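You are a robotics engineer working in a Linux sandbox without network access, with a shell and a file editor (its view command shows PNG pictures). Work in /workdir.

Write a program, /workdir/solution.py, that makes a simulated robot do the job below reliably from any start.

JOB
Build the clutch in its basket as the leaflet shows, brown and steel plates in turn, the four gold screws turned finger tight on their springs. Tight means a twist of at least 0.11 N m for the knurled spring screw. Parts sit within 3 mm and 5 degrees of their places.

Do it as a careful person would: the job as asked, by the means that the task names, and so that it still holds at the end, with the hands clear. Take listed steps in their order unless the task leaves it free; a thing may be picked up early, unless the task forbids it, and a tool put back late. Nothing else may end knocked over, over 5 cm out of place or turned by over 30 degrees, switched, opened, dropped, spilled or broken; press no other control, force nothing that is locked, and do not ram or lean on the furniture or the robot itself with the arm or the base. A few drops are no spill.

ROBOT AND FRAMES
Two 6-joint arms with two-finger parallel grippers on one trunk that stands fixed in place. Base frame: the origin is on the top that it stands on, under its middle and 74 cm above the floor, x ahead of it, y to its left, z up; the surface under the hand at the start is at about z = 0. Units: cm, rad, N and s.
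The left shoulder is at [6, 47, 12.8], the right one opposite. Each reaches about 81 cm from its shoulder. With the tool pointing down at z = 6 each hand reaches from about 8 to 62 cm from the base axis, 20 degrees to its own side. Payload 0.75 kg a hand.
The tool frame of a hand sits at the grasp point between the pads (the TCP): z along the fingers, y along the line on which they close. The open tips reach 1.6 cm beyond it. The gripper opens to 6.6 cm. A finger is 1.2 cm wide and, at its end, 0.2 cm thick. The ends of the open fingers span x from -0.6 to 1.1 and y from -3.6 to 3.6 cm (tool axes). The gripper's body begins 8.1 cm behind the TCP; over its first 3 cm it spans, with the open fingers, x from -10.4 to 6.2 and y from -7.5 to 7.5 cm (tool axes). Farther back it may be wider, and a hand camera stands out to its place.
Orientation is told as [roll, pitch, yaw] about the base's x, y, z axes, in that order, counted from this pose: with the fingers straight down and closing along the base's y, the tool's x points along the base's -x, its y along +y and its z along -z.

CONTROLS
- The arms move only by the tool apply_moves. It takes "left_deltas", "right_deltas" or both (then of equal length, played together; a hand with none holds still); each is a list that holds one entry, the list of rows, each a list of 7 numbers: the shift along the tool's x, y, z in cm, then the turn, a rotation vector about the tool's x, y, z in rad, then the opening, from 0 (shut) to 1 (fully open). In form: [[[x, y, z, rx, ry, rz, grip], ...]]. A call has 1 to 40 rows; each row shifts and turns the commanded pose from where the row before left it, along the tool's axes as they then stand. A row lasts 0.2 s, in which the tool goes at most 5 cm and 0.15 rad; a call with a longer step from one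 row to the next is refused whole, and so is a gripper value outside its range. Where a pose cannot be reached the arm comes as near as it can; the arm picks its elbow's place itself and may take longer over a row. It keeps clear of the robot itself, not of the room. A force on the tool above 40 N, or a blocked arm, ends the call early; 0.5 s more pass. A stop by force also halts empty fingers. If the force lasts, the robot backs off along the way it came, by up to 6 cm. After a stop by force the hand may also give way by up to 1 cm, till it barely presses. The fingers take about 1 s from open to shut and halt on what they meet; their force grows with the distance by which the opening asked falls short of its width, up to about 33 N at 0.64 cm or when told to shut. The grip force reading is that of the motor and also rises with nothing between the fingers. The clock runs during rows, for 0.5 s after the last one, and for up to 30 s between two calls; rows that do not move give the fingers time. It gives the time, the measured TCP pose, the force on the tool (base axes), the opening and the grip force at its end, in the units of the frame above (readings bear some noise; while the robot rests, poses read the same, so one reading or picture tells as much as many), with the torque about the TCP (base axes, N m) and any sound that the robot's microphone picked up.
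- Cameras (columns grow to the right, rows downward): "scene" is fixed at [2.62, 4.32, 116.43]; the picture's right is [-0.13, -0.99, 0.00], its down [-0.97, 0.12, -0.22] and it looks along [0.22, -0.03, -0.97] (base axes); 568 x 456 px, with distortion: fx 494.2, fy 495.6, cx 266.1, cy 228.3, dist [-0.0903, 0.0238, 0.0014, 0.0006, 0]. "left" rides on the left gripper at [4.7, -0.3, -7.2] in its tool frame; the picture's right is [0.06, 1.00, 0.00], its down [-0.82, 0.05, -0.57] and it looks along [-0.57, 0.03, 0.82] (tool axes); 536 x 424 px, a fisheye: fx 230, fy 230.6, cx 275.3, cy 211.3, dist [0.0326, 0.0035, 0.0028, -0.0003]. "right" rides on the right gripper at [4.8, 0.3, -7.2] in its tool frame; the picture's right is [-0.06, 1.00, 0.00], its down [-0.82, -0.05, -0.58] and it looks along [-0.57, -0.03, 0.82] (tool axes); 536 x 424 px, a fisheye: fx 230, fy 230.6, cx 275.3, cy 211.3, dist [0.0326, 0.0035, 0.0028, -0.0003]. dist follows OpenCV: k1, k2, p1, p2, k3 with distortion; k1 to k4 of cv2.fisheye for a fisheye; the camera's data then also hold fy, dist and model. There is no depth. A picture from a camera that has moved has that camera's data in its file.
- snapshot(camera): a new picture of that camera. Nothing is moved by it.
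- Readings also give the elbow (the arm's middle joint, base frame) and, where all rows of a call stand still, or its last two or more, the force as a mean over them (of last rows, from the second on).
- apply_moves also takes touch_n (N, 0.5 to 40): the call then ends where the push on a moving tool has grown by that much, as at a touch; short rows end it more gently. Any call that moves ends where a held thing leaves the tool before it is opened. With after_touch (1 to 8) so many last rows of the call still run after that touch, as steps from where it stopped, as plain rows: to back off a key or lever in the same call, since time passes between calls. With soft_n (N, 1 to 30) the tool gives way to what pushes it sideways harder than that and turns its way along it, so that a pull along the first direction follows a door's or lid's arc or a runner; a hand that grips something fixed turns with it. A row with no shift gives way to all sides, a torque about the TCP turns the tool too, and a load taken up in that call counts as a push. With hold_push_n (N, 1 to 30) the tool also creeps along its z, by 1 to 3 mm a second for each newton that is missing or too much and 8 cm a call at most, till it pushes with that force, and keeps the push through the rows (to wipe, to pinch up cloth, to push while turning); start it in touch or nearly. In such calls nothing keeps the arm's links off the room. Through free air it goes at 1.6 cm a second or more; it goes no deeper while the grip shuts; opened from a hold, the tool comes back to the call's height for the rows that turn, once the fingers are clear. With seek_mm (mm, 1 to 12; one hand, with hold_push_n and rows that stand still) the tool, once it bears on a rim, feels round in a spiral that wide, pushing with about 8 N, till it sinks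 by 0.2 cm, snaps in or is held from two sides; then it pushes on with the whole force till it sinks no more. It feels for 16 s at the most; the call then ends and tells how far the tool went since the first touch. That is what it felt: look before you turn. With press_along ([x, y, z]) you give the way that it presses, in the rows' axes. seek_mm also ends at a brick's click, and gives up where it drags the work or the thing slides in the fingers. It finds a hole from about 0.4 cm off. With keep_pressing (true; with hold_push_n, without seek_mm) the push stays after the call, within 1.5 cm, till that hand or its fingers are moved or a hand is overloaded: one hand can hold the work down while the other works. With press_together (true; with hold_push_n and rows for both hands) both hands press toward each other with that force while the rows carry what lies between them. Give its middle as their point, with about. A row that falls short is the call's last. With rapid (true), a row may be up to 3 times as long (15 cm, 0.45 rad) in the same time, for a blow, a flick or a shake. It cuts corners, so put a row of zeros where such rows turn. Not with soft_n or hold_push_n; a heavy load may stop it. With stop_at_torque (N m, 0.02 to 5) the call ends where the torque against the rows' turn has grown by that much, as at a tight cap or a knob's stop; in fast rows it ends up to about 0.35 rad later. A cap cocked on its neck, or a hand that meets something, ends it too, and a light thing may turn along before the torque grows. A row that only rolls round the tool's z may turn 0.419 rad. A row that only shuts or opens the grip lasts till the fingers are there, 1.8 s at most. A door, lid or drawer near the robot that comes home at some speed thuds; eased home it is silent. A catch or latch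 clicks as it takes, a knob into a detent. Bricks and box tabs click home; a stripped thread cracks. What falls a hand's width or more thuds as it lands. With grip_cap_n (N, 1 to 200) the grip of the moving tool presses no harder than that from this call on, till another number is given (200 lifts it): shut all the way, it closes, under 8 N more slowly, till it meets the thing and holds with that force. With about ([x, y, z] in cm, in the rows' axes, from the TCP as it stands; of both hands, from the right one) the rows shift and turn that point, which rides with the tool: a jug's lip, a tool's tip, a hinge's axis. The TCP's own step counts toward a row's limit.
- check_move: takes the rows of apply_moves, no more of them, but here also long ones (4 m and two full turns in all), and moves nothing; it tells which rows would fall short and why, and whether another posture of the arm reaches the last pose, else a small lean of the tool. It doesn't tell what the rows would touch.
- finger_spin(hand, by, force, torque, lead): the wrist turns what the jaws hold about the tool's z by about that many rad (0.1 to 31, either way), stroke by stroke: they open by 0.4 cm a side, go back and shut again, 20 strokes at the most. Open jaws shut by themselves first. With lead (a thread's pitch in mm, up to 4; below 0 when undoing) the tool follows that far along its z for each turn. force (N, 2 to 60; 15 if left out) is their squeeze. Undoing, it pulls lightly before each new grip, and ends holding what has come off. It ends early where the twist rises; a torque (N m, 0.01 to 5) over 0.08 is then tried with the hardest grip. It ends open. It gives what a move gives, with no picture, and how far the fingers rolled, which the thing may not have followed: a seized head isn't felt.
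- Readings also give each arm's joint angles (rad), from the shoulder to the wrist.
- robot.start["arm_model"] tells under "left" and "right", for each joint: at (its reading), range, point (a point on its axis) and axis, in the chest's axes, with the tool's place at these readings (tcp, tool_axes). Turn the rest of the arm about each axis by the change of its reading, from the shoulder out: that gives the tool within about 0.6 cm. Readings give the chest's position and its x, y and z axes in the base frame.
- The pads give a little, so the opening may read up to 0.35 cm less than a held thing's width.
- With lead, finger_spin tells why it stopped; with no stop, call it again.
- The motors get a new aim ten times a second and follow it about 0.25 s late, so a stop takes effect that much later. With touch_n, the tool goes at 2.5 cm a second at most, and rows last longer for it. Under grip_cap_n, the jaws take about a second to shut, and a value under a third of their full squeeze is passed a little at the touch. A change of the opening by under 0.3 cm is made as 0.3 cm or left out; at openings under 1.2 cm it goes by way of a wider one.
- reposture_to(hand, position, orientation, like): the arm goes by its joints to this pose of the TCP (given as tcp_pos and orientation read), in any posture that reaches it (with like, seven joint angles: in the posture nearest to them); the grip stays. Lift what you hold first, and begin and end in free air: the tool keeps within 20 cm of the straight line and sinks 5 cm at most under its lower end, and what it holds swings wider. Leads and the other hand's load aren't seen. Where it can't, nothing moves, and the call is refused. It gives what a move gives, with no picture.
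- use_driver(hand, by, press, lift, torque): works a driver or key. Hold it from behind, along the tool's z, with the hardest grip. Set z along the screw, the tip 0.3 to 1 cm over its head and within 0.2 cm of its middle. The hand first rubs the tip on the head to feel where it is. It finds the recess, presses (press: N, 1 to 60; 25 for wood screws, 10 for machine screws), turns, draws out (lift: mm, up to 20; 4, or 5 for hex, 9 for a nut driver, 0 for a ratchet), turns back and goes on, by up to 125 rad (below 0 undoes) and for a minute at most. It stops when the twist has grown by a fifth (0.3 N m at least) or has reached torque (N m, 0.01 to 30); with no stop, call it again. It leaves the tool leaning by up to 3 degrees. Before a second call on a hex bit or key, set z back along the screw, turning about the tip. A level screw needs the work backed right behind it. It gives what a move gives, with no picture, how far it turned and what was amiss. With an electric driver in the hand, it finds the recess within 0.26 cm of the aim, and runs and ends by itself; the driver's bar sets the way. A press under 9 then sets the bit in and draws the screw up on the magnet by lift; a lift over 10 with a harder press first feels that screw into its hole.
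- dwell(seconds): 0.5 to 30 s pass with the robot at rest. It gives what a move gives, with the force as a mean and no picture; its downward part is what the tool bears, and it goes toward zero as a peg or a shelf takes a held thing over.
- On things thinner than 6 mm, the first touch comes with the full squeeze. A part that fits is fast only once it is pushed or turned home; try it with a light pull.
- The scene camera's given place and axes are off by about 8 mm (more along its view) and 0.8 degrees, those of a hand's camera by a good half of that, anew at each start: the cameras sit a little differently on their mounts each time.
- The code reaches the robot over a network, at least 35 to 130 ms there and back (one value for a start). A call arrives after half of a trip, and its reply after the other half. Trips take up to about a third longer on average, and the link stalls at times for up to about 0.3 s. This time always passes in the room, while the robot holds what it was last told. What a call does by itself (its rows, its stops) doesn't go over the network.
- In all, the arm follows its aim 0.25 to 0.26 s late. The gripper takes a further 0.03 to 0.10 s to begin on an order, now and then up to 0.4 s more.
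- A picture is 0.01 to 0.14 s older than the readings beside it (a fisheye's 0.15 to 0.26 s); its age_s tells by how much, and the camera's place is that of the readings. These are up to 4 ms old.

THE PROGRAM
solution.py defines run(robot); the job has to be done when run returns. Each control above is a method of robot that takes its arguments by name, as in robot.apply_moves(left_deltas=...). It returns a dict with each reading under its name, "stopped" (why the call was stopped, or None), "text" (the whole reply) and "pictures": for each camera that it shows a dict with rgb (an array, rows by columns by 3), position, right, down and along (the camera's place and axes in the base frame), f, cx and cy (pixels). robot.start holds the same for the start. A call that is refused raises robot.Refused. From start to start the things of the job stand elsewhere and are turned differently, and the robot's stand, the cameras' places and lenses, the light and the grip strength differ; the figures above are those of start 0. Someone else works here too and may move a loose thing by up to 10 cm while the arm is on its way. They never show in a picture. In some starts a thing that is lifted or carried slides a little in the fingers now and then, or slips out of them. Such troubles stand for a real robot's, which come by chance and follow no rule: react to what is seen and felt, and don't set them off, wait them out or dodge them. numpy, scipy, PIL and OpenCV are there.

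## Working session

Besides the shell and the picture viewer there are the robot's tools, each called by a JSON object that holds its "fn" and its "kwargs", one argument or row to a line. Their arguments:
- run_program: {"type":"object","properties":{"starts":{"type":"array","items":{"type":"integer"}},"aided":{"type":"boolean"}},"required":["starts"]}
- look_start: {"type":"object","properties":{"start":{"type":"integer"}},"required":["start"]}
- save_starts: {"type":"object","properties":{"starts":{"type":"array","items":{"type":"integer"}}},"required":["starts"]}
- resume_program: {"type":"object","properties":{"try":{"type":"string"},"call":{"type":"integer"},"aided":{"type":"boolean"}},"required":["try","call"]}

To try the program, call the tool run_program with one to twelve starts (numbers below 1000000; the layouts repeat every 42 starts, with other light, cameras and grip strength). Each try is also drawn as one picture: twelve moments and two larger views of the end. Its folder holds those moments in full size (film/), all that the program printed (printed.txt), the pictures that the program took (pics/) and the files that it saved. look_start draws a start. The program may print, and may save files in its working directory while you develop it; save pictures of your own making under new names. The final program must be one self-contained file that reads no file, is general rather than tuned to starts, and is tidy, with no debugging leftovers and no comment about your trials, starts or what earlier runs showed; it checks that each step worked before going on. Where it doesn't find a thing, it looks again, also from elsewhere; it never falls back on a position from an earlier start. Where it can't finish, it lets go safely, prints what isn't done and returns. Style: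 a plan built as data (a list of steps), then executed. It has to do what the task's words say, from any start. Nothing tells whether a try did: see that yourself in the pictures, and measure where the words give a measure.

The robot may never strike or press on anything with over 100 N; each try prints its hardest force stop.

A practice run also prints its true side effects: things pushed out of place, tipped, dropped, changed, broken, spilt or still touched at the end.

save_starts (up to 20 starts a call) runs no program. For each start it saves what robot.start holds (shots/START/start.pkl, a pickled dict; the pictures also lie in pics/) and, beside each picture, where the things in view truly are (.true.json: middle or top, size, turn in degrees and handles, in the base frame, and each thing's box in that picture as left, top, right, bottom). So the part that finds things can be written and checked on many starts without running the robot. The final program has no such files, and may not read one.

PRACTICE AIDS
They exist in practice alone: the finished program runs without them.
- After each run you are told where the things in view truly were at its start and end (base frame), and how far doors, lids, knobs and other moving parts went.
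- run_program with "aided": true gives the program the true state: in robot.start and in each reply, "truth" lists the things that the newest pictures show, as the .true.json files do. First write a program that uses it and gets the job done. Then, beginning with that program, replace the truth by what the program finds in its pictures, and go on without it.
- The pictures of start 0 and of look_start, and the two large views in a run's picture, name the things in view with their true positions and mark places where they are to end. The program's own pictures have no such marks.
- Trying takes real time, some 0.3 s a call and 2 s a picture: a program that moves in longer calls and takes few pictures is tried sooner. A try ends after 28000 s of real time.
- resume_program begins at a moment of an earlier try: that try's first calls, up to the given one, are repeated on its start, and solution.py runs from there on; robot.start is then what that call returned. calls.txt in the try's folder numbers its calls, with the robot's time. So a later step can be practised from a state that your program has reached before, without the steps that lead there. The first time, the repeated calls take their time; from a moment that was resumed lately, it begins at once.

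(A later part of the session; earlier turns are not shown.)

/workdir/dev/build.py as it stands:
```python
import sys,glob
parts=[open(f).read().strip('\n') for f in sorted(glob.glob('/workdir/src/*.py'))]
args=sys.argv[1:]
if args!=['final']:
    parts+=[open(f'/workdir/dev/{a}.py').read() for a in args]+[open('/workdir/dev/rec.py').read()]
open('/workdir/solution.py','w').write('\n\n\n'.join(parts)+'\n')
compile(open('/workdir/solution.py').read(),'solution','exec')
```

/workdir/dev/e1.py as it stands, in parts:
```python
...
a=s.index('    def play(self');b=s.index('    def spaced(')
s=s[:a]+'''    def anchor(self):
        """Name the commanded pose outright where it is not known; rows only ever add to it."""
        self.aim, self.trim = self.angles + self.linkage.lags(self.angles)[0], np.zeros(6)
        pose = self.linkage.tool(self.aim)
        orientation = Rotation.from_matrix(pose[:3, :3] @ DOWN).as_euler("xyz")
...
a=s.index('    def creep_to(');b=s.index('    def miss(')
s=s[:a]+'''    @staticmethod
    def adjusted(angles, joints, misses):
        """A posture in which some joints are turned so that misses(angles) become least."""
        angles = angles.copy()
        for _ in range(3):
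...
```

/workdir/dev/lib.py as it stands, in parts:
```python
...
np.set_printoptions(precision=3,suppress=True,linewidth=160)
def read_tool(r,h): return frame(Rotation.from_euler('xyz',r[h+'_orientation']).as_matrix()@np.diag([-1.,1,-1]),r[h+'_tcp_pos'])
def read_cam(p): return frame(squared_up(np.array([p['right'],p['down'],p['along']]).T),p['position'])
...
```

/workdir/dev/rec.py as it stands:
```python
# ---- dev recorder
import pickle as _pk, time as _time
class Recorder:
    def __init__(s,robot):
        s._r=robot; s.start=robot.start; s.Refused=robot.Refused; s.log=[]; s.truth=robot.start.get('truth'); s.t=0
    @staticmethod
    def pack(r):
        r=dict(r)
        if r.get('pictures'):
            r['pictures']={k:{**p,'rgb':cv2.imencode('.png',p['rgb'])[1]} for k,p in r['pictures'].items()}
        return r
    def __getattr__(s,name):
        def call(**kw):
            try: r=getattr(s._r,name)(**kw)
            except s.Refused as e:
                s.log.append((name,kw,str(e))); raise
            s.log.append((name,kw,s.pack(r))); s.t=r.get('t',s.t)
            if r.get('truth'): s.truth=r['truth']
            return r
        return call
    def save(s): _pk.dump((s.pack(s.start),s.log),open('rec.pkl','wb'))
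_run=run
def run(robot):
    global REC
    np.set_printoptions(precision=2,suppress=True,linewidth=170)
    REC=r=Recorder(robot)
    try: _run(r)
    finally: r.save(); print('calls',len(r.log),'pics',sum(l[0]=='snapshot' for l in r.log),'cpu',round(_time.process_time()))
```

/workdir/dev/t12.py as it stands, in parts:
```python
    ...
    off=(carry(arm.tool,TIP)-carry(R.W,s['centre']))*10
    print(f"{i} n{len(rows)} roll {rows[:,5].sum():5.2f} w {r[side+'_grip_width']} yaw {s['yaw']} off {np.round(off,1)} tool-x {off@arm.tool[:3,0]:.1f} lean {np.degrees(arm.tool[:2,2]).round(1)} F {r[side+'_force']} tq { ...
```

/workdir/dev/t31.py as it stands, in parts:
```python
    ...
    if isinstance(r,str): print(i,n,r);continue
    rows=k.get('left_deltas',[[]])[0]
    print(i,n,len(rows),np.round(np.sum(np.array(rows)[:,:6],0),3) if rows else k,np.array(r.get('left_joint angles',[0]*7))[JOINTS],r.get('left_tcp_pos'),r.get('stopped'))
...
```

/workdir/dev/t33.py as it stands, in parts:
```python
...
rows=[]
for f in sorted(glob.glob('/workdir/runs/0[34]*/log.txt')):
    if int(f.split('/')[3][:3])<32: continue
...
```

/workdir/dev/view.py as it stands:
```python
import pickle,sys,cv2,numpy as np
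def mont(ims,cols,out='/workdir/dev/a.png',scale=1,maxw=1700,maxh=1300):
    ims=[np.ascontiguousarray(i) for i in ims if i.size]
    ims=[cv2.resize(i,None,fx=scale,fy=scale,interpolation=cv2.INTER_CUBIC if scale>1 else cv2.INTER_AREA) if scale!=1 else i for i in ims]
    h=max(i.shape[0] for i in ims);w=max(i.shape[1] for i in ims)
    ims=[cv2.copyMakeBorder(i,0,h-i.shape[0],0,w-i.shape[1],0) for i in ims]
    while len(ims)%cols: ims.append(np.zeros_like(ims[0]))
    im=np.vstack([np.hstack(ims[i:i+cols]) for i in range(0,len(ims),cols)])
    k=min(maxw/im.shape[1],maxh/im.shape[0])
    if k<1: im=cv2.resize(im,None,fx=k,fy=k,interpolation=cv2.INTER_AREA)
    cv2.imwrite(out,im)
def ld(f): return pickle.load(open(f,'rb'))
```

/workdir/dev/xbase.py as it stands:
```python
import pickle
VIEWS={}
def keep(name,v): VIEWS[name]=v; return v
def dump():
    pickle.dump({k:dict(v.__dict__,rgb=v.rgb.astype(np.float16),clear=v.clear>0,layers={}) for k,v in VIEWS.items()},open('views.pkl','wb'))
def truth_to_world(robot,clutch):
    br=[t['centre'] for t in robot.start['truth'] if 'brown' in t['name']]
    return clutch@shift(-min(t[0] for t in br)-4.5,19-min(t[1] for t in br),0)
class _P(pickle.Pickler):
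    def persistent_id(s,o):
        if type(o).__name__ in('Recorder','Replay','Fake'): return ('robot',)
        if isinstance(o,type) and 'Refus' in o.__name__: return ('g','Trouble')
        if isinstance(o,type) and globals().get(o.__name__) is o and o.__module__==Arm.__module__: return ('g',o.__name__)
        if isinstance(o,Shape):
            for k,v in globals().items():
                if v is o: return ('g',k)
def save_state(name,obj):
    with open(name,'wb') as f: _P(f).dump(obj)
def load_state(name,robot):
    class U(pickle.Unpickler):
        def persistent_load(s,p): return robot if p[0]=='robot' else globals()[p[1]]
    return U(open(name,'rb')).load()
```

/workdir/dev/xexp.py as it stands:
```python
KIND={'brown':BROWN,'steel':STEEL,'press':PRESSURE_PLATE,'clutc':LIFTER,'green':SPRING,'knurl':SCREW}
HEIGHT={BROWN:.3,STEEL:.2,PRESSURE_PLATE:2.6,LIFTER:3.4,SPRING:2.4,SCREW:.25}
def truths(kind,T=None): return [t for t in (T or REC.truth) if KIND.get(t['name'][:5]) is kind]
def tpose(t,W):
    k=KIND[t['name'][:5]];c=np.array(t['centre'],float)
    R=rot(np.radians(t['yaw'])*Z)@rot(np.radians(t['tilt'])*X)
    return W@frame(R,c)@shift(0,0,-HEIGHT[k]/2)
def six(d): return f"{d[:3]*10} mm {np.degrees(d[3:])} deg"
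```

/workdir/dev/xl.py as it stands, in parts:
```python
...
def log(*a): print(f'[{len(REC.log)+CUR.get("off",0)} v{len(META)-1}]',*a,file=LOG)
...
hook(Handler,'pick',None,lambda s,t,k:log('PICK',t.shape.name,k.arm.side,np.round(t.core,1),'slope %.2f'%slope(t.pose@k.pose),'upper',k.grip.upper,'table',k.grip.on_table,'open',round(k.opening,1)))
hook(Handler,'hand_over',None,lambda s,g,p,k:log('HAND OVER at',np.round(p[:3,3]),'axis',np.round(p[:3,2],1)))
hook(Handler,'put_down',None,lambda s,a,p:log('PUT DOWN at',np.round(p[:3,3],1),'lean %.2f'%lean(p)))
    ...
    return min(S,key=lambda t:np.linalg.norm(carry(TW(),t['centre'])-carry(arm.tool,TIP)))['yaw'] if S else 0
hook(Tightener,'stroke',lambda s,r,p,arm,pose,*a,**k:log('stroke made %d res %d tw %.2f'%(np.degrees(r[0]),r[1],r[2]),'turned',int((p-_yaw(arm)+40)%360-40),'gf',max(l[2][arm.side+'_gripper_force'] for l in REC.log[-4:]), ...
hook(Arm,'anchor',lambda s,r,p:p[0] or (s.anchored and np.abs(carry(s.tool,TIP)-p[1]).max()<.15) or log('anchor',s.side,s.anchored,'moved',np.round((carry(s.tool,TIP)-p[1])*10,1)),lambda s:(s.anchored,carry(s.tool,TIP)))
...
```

```bash
cd /workdir/dev; cat > t34.py <<'E'
from lib import *
import re
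for f in sorted(glob.glob('/workdir/runs/0[34]*/log.txt')):
    if int(f.split('/')[3][:3])<32: continue
    L=open(f).read().split('\n');R=None
    for i,l in enumerate(L):
        if 'TROUBLE the fingers missed' in l:
            n=int(l[1:].split()[0])
            if R is None: st,R=ld(f.replace('log.txt','rec.pkl'))
            pk=[x for x in L[:i] if 'PICK' in x or 'HAND OVER' in x][-1];sp=[x for x in L[:i] if ' spot ' in x][-1]
            side='left' if 'left_deltas' in R[n-1][1] else 'right'
            print(f.split('/')[3],pk.split('] ',1)[1]);print('    ',sp.split('] ',1)[1])
            print('    widths',[R[k][2][side+'_grip_width'] for k in range(n-4,n)],'force',[R[k][2][side+'_gripper_force'] for k in range(n-4,n)],'z',[R[k][2][side+'_tcp_pos'][2] for k in range(n-5,n)])
E
python t34.py
```

```text
033_start3 PICK screw right [31.1  2.8  2.6] slope 0.49 upper True table False open 3.2
     spot (-0.6 -0.7 -0.3 mm|3.1 0.5 -0.3) 0.63 0.64 n117 truth err [-11.2   1.1   5.3] tilt 97/84 yaw 163
    widths [3.1, 0.0, 0.0, 3.2] force [0.0, 30.5, 23.3, 0.2] z [3.92, 3.97, 4.65, 4.04, 3.94]
034_start26 PICK screw right [ 21.6 -28.6   2. ] slope 0.18 upper True table False open 3.2
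     spot (-0.0 1.8 -0.7 mm|-3.0 -4.0 0.3) 0.76 0.64 n120 truth err [ 0.   1.3 -0.9] tilt 83/84 yaw -64
    widths [3.2, 1.73, 1.73, 3.23] force [0.0, 32.1, 32.0, 0.1] z [3.15, 3.08, 3.06, 3.06, 3.07]
034_start31 PICK screw left [52.   3.3  0.8] slope 0.30 upper False table False open 2.2
     spot (0.2 -0.1 -0.3 mm|-0.1 0.2 -0.0) 0.82 0.83 n83 truth err [ 0.8 -0.3  0.8] tilt 180/180 yaw -140
    widths [2.21, 1.73, 1.73, 2.12] force [0.1, 33.0, 32.8, 0.0] z [3.54, 3.19, 3.25, 3.24, 3.23]
035_start36 PICK screw right [ 46.3 -11.9   0.8] slope 0.01 upper False table False open 2.2
     spot (0.1 -0.4 -0.4 mm|0.2 0.5 0.0) 0.86 0.87 n77 truth err [-0.1  0.4  1.4] tilt 180/179 yaw 8
    widths [2.22, 1.76, 1.76, 2.18] force [0.1, 21.0, 21.2, 0.0] z [3.29, 2.84, 2.83, 2.83, 2.82]
037_start1224 PICK screw right [ 42.  -21.    0.8] slope 0.00 upper False table False open 2.2
     spot (-0.4 -0.4 -0.9 mm|-0.3 -0.5 0.0) 0.93 0.93 n76 truth err [-0.2  0.1  1.5] tilt 180/179 yaw -80
    widths [2.21, 1.77, 1.77, 2.18] force [0.0, 25.3, 24.3, 0.0] z [3.52, 3.08, 3.08, 3.09, 3.09]
037_start1331 PICK screw right [ 28.4 -41.5   1. ] slope 0.58 upper False table False open 2.2
     spot (3.9 -2.7 0.1 mm|-0.6 -1.5 -0.2) 0.49 0.74 n97 truth err [ 3.3 -2.6  5.2] tilt 97/100 yaw 139
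    widths [2.22, 0.0, 0.0, 2.18] force [0.0, 20.2, 20.5, 0.1] z [2.84, 2.87, 2.95, 2.95, 2.97]
037_start1331 PICK screw right [ 28.4 -41.2   1. ] slope 0.60 upper False table False open 2.2
     spot (1.0 -1.0 -0.1 mm|-0.9 2.8 0.2) 0.51 0.58 n83 truth err [ 1.5 -0.9  2.8] tilt 97/95 yaw 139
    widths [2.15, 0.15, 0.11, 2.22] force [0.0, 27.7, 27.6, 0.1] z [2.55, 2.58, 3.08, 3.08, 2.7]
037_start1740 PICK brown plate left [38.3  9.4  1.5] slope 0.01 upper True table False open 3.6
     spot (-0.2 0.2 -0.1 mm|-0.2 -0.4 -0.0) 0.85 0.85 n129 truth err [ 0.7 -0.5  0.1] tilt 0/0 yaw -90
    widths [3.58, 0.0, 0.0, 3.58] force [0.1, 22.4, 23.1, 0.0] z [2.37, 3.02, 3.09, 3.12, 3.13]
038_start2143 PICK screw left [ 8.7 -0.1  1. ] slope 0.53 upper False table False open 2.2
     spot (1.5 -0.7 0.2 mm|0.3 1.9 0.2) 0.79 0.82 n72 truth err [ 1.  -1.   2.4] tilt 97/96 yaw 103
    widths [2.2, 0.0, 0.0, 2.2] force [0.0, 22.0, 21.9, 0.2] z [2.08, 2.2, 2.47, 2.49, 2.26]
038_start2273 PICK screw right [ 26.  -26.4   1.1] slope 0.51 upper False table False open 2.2
     spot (0.6 -0.5 -0.5 mm|-0.6 -0.2 0.0) 0.68 0.65 n109 truth err [ 0.3 -0.2  2.9] tilt 97/96 yaw 118
    widths [2.21, 0.76, 0.76, 2.14] force [0.5, 26.5, 26.7, 0.2] z [2.24, 2.3, 2.56, 2.56, 2.34]
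040_start45 PICK screw right [31.2  2.8  2.3] slope 0.24 upper False table False open 2.2
     spot (-0.4 1.0 -0.6 mm|-0.3 1.2 -0.0) 0.77 0.77 n71 truth err [0.4 0.8 2.6] tilt 97/90 yaw 163
    widths [2.16, 0.0, 0.0, 2.2] force [0.0, 18.2, 18.0, 0.1] z [3.01, 3.37, 3.68, 3.69, 3.72]
040_start60 PICK screw right [ 23.1 -53.9   0.9] slope 0.13 upper False table False open 2.2
     spot (0.9 0.6 2.2 mm|-0.5 0.8 -0.1) 0.96 0.96 n72 truth err [ 3.3 -0.8 -0.8] tilt 180/179 yaw -43
    widths [2.2, 1.76, 1.76, 2.16] force [0.1, 20.9, 21.0, 0.0] z [2.99, 2.87, 2.85, 2.85, 2.81]
```

```bash
cd /workdir; python dev/build.py final; wc -l solution.py; cp solution.py dev/solution_041.py; rm -rf dev/src_041; cp -r src dev/src_041; head -30 solution.py; grep -n "open(\|pickle\|truth" solution.py
```

```text
2555 solution.py
"""Build the clutch pack: five plates, the lifter, the pressure plate, four springs and four screws.

The arms' readings are only roughly true, so every grasp and every insertion is steered by
fitting models of the parts to the hand cameras' pictures. Units: cm, rad, N.
"""
from collections import Counter
from contextlib import contextmanager, suppress
from dataclasses import dataclass, replace
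from functools import cache
from itertools import islice, product

import cv2
import numpy as np
from scipy import ndimage
from scipy.optimize import least_squares
from scipy.spatial.distance import cdist
from scipy.spatial.transform import Rotation

X, Y, Z = np.eye(3)


class Trouble(Exception):
    """A step did not work out."""


class Stopped(Trouble):
    """The robot ended a move early."""


# ---------------------------------------------------------------- poses (4 x 4 matrices)
```

{"fn": "run_program", "kwargs": {
  "starts": [311463,806538,89371,798436,810081,550137]
}}

```text
start 311463: the program ran to its end; ended at 2150 s after 1222 calls; force stops 0; side effects: none; picture: runs/041_start311463/film.png
truly, at the start (base frame, cm): brown friction plate middle [28.5, 14.0, 1.5], turned -90.0 degrees; steel clutch plate middle [28.6, -22.6, 1.4], turned -106.0 degrees; brown friction plate middle [28.5, 30.0, 1.5], turned -90.0 degrees; steel clutch plate middle [25.0, -40.1, 1.3], turned -90.0 degrees; brown friction plate middle [44.5, 14.0, 1.5], turned -90.0 degrees; clutch lifter middle [37.0, -42.9, 1.7], turned 79.0 degrees; pressure plate middle [49.2, 38.0, 1.3], turned -130.0 degrees; green clutch spring middle [49.2, -16.8, 1.2], turned -15.0 degrees; green clutch spring middle [44.9, -10.2, 1.2], turned -118.0 degrees; green clutch spring middle [15.6, -37.2, 1.2], turned -84.0 degrees; green clutch spring middle [39.5, -20.7, 1.2], turned 25.0 degrees; knurled spring screw middle [57.1, -36.8, 1.2], turned -25.0 degrees; knurled spring screw middle [40.7, -8.4, 2.1], turned 94.0 degrees; knurled spring screw middle [53.7, -27.0, 1.2], turned -38.0 degrees; knurled spring screw middle [54.9, -42.1, 1.2], turned 76.0 degrees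; leaflet middle [64.2, 0.7, 13.3], turned -86.0 degrees
truly, at the end (base frame, cm): brown friction plate middle [33.0, -5.0, 4.8], turned -90.0 degrees; brown friction plate middle [32.9, -5.0, 5.8], turned -90.0 degrees; brown friction plate middle [33.1, -5.0, 5.3], turned -90.0 degrees; clutch lifter middle [33.0, -5.0, 6.3], turned 125.0 degrees; pressure plate middle [32.9, -5.0, 7.2], turned 180.0 degrees; green clutch spring middle [31.1, -6.9, 8.0], turned 22.0 degrees; green clutch spring middle [34.9, -3.1, 8.0], turned -108.0 degrees; green clutch spring middle [34.9, -6.9, 8.0], turned -10.0 degrees; green clutch spring middle [31.1, -3.1, 8.0], turned 101.0 degrees; knurled spring screw middle [31.1, -6.9, 9.4], turned -88.0 degrees; knurled spring screw middle [34.9, -3.1, 9.4], turned -30.0 degrees; knurled spring screw middle [31.1, -3.1, 9.4], turned -47.0 degrees; knurled spring screw middle [34.9, -6.9, 9.4], turned -96.0 degrees
pressure plate: the pressure plate is not where it was

start 806538: the program ran to its end; ended at 2113 s after 1249 calls; force stops 0; side effects: none; picture: runs/041_start806538/film.png
truly, at the start (base frame, cm): brown friction plate middle [23.5, 24.0, 1.5], turned -90.0 degrees; steel clutch plate middle [21.6, -13.9, 1.4], turned -90.0 degrees; brown friction plate middle [23.5, 40.0, 1.5], turned -90.0 degrees; steel clutch plate middle [21.9, -29.0, 1.4], turned -96.0 degrees; brown friction plate middle [39.5, 24.0, 1.5], turned -90.0 degrees; clutch lifter middle [39.9, -29.4, 1.7], turned 80.0 degrees; pressure plate middle [48.7, 38.5, 1.3], turned 100.0 degrees; green clutch spring middle [54.9, -38.7, 1.2], turned 133.0 degrees; green clutch spring middle [35.5, -20.1, 1.2], turned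 129.0 degrees; green clutch spring middle [32.3, -12.0, 1.2], turned 112.0 degrees; green clutch spring middle [14.2, -0.1, 1.2], turned -103.0 degrees; knurled spring screw middle [29.8, -42.4, 1.2], turned -122.0 degrees; knurled spring screw middle [41.5, -38.6, 1.2], turned -126.0 degrees; knurled spring screw middle [45.3, -1.7, 1.2], turned 76.0 degrees; knurled spring screw middle [28.9, -27.9, 1.2], turned 160.0 degrees; leaflet middle [60.9, 1.6, 13.3], turned -95.0 degrees
truly, at the end (base frame, cm): brown friction plate middle [28.0, 5.0, 4.8], turned 179.0 degrees; brown friction plate middle [28.0, 5.0, 5.8], turned -180.0 degrees; clutch lifter middle [28.0, 5.0, 6.3], turned -169.0 degrees; pressure plate middle [28.0, 5.0, 7.2], turned 0.0 degrees; green clutch spring middle [29.9, 3.1, 8.0], turned -137.0 degrees; green clutch spring middle [26.1, 3.1, 8.0], turned 156.0 degrees; green clutch spring middle [26.1, 6.9, 8.0], turned 118.0 degrees; green clutch spring middle [29.9, 7.0, 8.0], turned -135.0 degrees; knurled spring screw middle [29.9, 3.1, 9.4], turned 95.0 degrees; knurled spring screw middle [26.1, 3.1, 9.4], turned 93.0 degrees; knurled spring screw middle [29.9, 6.9, 9.4], turned 61.0 degrees; knurled spring screw middle [26.1, 6.9, 9.4], turned 120.0 degrees

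start 89371: the program ran to its end; ended at 2140 s after 1262 calls; force stops 0; side effects: none; picture: runs/041_start89371/film.png
truly, at the start (base frame, cm): brown friction plate middle [23.5, 14.0, 1.5], turned -90.0 degrees; steel clutch plate middle [23.2, -24.9, 1.4], turned -92.0 degrees; brown friction plate middle [23.5, 30.0, 1.5], turned -90.0 degrees; steel clutch plate middle [23.5, -40.0, 1.4], turned -90.0 degrees; brown friction plate middle [39.5, 14.0, 1.5], turned -90.0 degrees; clutch lifter middle [37.3, -20.1, 1.7], turned -4.0 degrees; pressure plate middle [49.4, 29.0, 1.3], turned -30.0 degrees; green clutch spring middle [41.3, -4.8, 1.2], turned -120.0 degrees; green clutch spring middle [13.9, -8.2, 1.2], turned -141.0 degrees; green clutch spring middle [55.8, -39.6, 1.2], turned -64.0 degrees; green clutch spring middle [40.4, -12.5, 1.2], turned -34.0 degrees; knurled spring screw middle [33.0, 4.9, 1.2], turned -159.0 degrees; knurled spring screw middle [34.0, -45.6, 1.2], turned -8.0 degrees; knurled spring screw middle [32.3, -16.8, 1.2], turned 37.0 degrees; knurled spring screw middle [15.8, -26.0, 0.9], turned -174.0 degrees; leaflet middle [60.6, -3.7, 13.3], turned -87.0 degrees
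truly, at the end (base frame, cm): brown friction plate middle [28.0, -5.0, 4.8], turned -90.0 degrees; brown friction plate middle [28.0, -5.1, 5.8], turned 180.0 degrees; brown friction plate middle [28.0, -5.0, 5.3], turned -90.0 degrees; clutch lifter middle [28.0, -5.0, 6.3], turned -11.0 degrees; pressure plate middle [28.0, -5.0, 7.2], turned -90.0 degrees; green clutch spring middle [29.9, -3.1, 8.0], turned -105.0 degrees; green clutch spring middle [26.0, -3.1, 8.0], turned -142.0 degrees; green clutch spring middle [29.9, -7.0, 8.0], turned 27.0 degrees; green clutch spring middle [26.0, -6.9, 8.0], turned -18.0 degrees; knurled spring screw middle [29.9, -3.1, 9.4], turned 56.0 degrees; knurled spring screw middle [29.9, -6.9, 9.4], turned 102.0 degrees; knurled spring screw middle [26.1, -3.1, 9.4], turned -172.0 degrees; knurled spring screw middle [26.1, -6.9, 9.4], turned -160.0 degrees
first steel plate: the right arm was stopped: stopped in row 6 (right hand): the held thing left the tool; the commanded pose is now the measured one

start 798436: the program ran to its end; ended at 2181 s after 1285 calls; force stops 0; side effects: none; picture: runs/041_start798436/film.png
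truly, at the start (base frame, cm): brown friction plate middle [23.5, 24.0, 1.5], turned -90.0 degrees; steel clutch plate middle [26.6, -15.3, 1.4], turned -91.0 degrees; brown friction plate middle [23.5, 40.0, 1.5], turned -90.0 degrees; steel clutch plate middle [23.5, -30.0, 1.4], turned -90.0 degrees; brown friction plate middle [39.5, 24.0, 1.5], turned -90.0 degrees; clutch lifter middle [43.8, 7.8, 1.7], turned -118.0 degrees; pressure plate middle [46.2, 38.2, 1.3], turned 85.0 degrees; green clutch spring middle [44.8, -0.4, 1.2], turned -84.0 degrees; green clutch spring middle [31.6, -38.4, 1.2], turned 169.0 degrees; green clutch spring middle [9.2, -26.2, 1.2], turned 43.0 degrees; green clutch spring middle [48.8, -33.4, 1.2], turned 65.0 degrees; knurled spring screw middle [27.2, 17.0, 0.9], turned -51.0 degrees; knurled spring screw middle [32.6, -27.6, 1.2], turned 50.0 degrees; knurled spring screw middle [22.2, -20.0, 1.5], turned 0.0 degrees; knurled spring screw middle [23.0, -31.3, 1.2], turned 91.0 degrees; leaflet middle [62.9, 4.9, 13.3], turned -89.0 degrees
truly, at the end (base frame, cm): brown friction plate middle [28.0, 5.0, 4.8], turned 180.0 degrees; brown friction plate middle [27.9, 5.0, 5.8], turned 180.0 degrees; brown friction plate middle [28.0, 5.0, 5.3], turned 180.0 degrees; clutch lifter middle [28.0, 5.0, 6.3], turned -120.0 degrees; pressure plate middle [28.0, 5.0, 7.2], turned 0.0 degrees; green clutch spring middle [29.9, 6.9, 8.0], turned -56.0 degrees; green clutch spring middle [26.0, 3.1, 8.0], turned -144.0 degrees; green clutch spring middle [29.9, 3.0, 8.0], turned 137.0 degrees; knurled spring screw middle [29.9, 6.9, 9.4], turned 105.0 degrees; knurled spring screw middle [26.1, 6.9, 9.4], turned -115.0 degrees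; knurled spring screw middle [26.1, 3.1, 9.4], turned 123.0 degrees; knurled spring screw middle [29.9, 3.1, 9.4], turned 3.0 degrees

start 810081: the program ran to its end; ended at 2087 s after 1210 calls; force stops 0; side effects: none; picture: runs/041_start810081/film.png
truly, at the start (base frame, cm): brown friction plate middle [18.5, 19.0, 1.5], turned -90.0 degrees; steel clutch plate middle [13.0, -15.6, 1.0], turned -97.0 degrees; brown friction plate middle [18.5, 35.0, 1.5], turned -90.0 degrees; steel clutch plate middle [18.3, -34.3, 1.4], turned -88.0 degrees; brown friction plate middle [34.5, 19.0, 1.5], turned -90.0 degrees; clutch lifter middle [38.1, 6.0, 1.7], turned -52.0 degrees; pressure plate middle [34.7, 39.9, 1.3], turned 165.0 degrees; green clutch spring middle [39.8, -1.2, 1.2], turned 145.0 degrees; green clutch spring middle [33.3, -6.8, 1.2], turned -118.0 degrees; green clutch spring middle [29.5, -19.0, 1.2], turned 179.0 degrees; green clutch spring middle [28.0, -32.7, 1.2], turned 178.0 degrees; knurled spring screw middle [42.3, 3.6, 1.2], turned -100.0 degrees; knurled spring screw middle [22.5, -39.1, 1.2], turned -56.0 degrees; knurled spring screw middle [43.8, -31.1, 1.2], turned -80.0 degrees; knurled spring screw middle [9.1, -24.7, 1.2], turned 110.0 degrees; leaflet middle [55.9, -2.2, 13.3], turned -92.0 degrees
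truly, at the end (base frame, cm): brown friction plate middle [23.0, 0.0, 4.8], turned 180.0 degrees; brown friction plate middle [23.0, 0.0, 5.8], turned 180.0 degrees; steel clutch plate middle [23.0, -0.1, 5.5], turned -91.0 degrees; brown friction plate middle [23.0, 0.0, 5.3], turned -180.0 degrees; clutch lifter middle [23.0, 0.0, 6.3], turned -35.0 degrees; pressure plate middle [23.0, 0.0, 7.2], turned 90.0 degrees; green clutch spring middle [21.1, 2.0, 8.0], turned -155.0 degrees; green clutch spring middle [24.9, 1.9, 8.0], turned -74.0 degrees; green clutch spring middle [21.0, -1.9, 8.0], turned -152.0 degrees; green clutch spring middle [24.9, -1.9, 8.0], turned -110.0 degrees; knurled spring screw middle [24.9, 1.9, 9.4], turned 179.0 degrees; knurled spring screw middle [21.1, -1.9, 9.4], turned -83.0 degrees; knurled spring screw middle [24.9, -1.9, 9.4], turned 10.0 degrees; knurled spring screw middle [21.1, 1.9, 9.4], turned -68.0 degrees

start 550137: the program ran to its end; ended at 2240 s after 1287 calls; force stops 0; side effects: none; picture: runs/041_start550137/film.png
truly, at the start (base frame, cm): brown friction plate middle [28.5, 14.0, 1.5], turned -90.0 degrees; steel clutch plate middle [25.1, -22.5, 1.3], turned -87.0 degrees; brown friction plate middle [28.5, 30.0, 1.5], turned -90.0 degrees; steel clutch plate middle [28.5, -40.0, 1.4], turned -90.0 degrees; brown friction plate middle [44.5, 14.0, 1.5], turned -90.0 degrees; clutch lifter middle [41.0, 4.2, 1.7], turned -47.0 degrees; pressure plate middle [53.0, 36.9, 1.3], turned 140.0 degrees; green clutch spring middle [48.2, -8.0, 1.2], turned 57.0 degrees; green clutch spring middle [37.0, -49.5, 1.2], turned -13.0 degrees; green clutch spring middle [38.4,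 -33.7, 1.2], turned 68.0 degrees; green clutch spring middle [43.5, -15.5, 1.2], turned 153.0 degrees; knurled spring screw middle [20.2, -32.9, 1.2], turned 113.0 degrees; knurled spring screw middle [57.6, -39.8, 1.2], turned 21.0 degrees; knurled spring screw middle [22.8, -43.6, 1.2], turned 71.0 degrees; knurled spring screw middle [31.6, -38.6, 2.3], turned -144.0 degrees; leaflet middle [65.4, -12.0, 13.3], turned -96.0 degrees
truly, at the end (base frame, cm): brown friction plate middle [33.0, -5.0, 4.8], turned -90.0 degrees; brown friction plate middle [33.0, -5.0, 5.8], turned -91.0 degrees; brown friction plate middle [33.0, -5.0, 5.3], turned -90.0 degrees; clutch lifter middle [33.0, -5.0, 6.3], turned -50.0 degrees; pressure plate middle [33.0, -4.9, 7.2], turned 90.0 degrees; green clutch spring middle [31.1, -3.1, 8.0], turned 115.0 degrees; green clutch spring middle [34.9, -7.0, 8.0], turned 92.0 degrees; green clutch spring middle [31.0, -6.9, 8.0], turned 96.0 degrees; green clutch spring middle [34.9, -3.2, 8.0], turned -178.0 degrees; knurled spring screw middle [34.9, -3.1, 9.4], turned -173.0 degrees; knurled spring screw middle [34.9, -6.9, 9.4], turned -125.0 degrees; knurled spring screw middle [31.1, -6.9, 9.4], turned 156.0 degrees; knurled spring screw middle [31.1, -3.1, 9.4], turned 101.0 degrees
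```

View /workdir/runs/041_start798436/film.png

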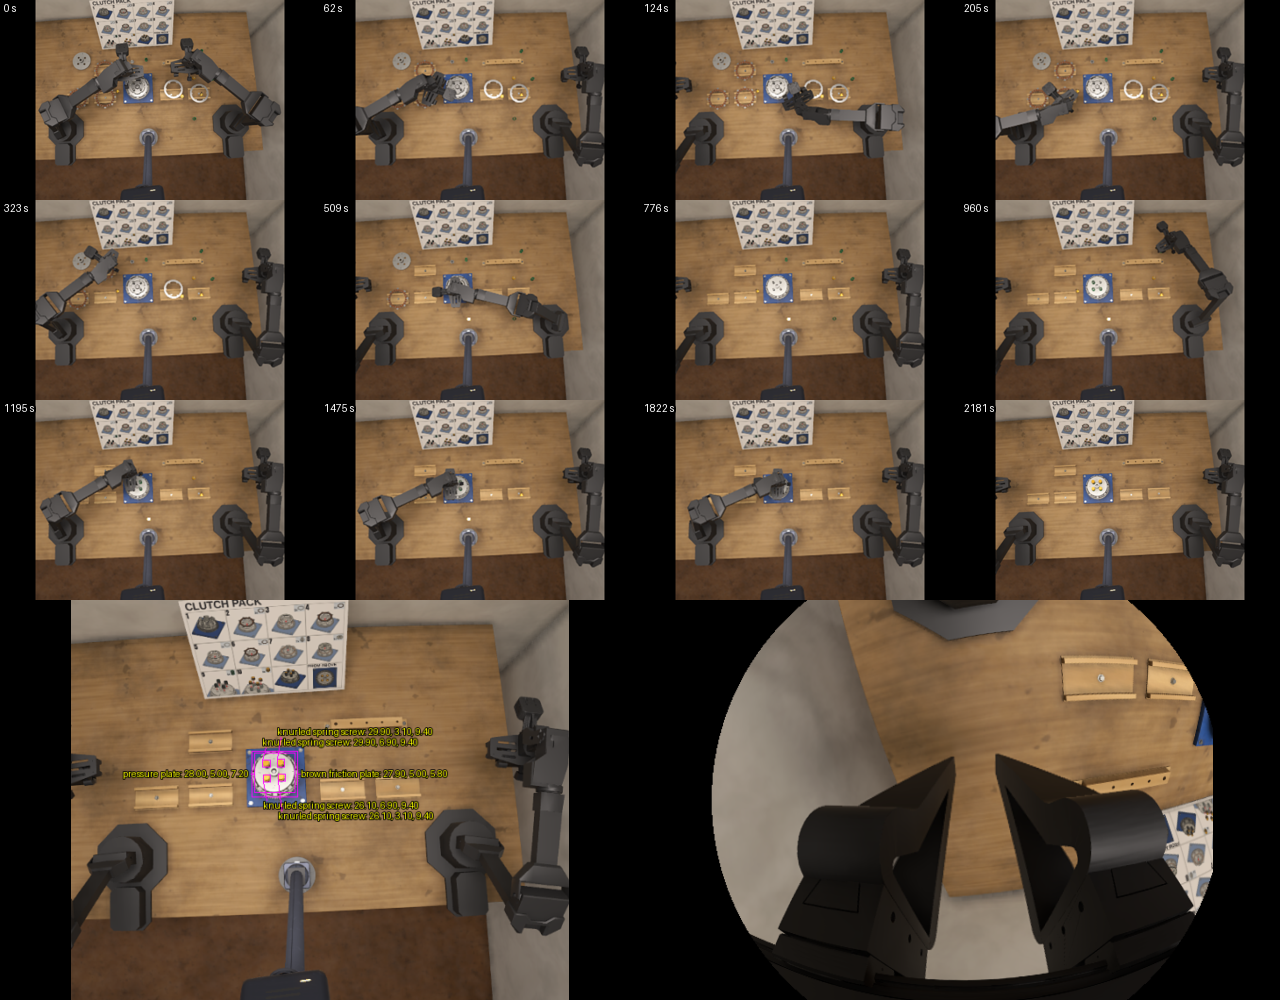

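```bash
cd /workdir/runs; ls 041_start798436 041_start798436/film; ls 041_start798436/pics | tail -8
```

```text
041_start798436:
calls.txt
film
film.png
pics
printed.txt
solution.py

041_start798436/film:
00_0s.png
01_62s.png
02_124s.png
03_205s.png
04_323s.png
05_509s.png
06_776s.png
07_960s.png
08_1195s.png
09_1475s.png
10_1822s.png
11_2181s.png
919_left.json
919_left.png
923_left.json
923_left.png
929_left.json
929_left.png
932_left.json
932_left.png
```

```bash
cd /workdir/runs/041_start798436; python - <<'E'
import glob,cv2,numpy as np
fs=sorted(glob.glob('pics/*_left.png')+glob.glob('pics/*_right.png'),key=lambda f:int(f.split('/')[1].split('_')[0]))
print(len(fs),fs[-12:])
ims=[cv2.imread(f)[::-1,::-1] for f in (fs[-1],fs[-2],fs[-3],fs[-9],fs[-10],fs[-11])]
cv2.imwrite('/workdir/dev/a.png',np.vstack([np.hstack(ims[:3]),np.hstack(ims[3:])]))
E
```

```text
215 ['pics/1209_right.png', 'pics/1213_right.png', 'pics/1220_right.png', 'pics/1222_right.png', 'pics/1228_left.png', 'pics/1230_left.png', 'pics/1244_left.png', 'pics/1246_left.png', 'pics/1250_left.png', 'pics/1254_left.png', 'pics/1261_left.png', 'pics/1264_left.png']
```

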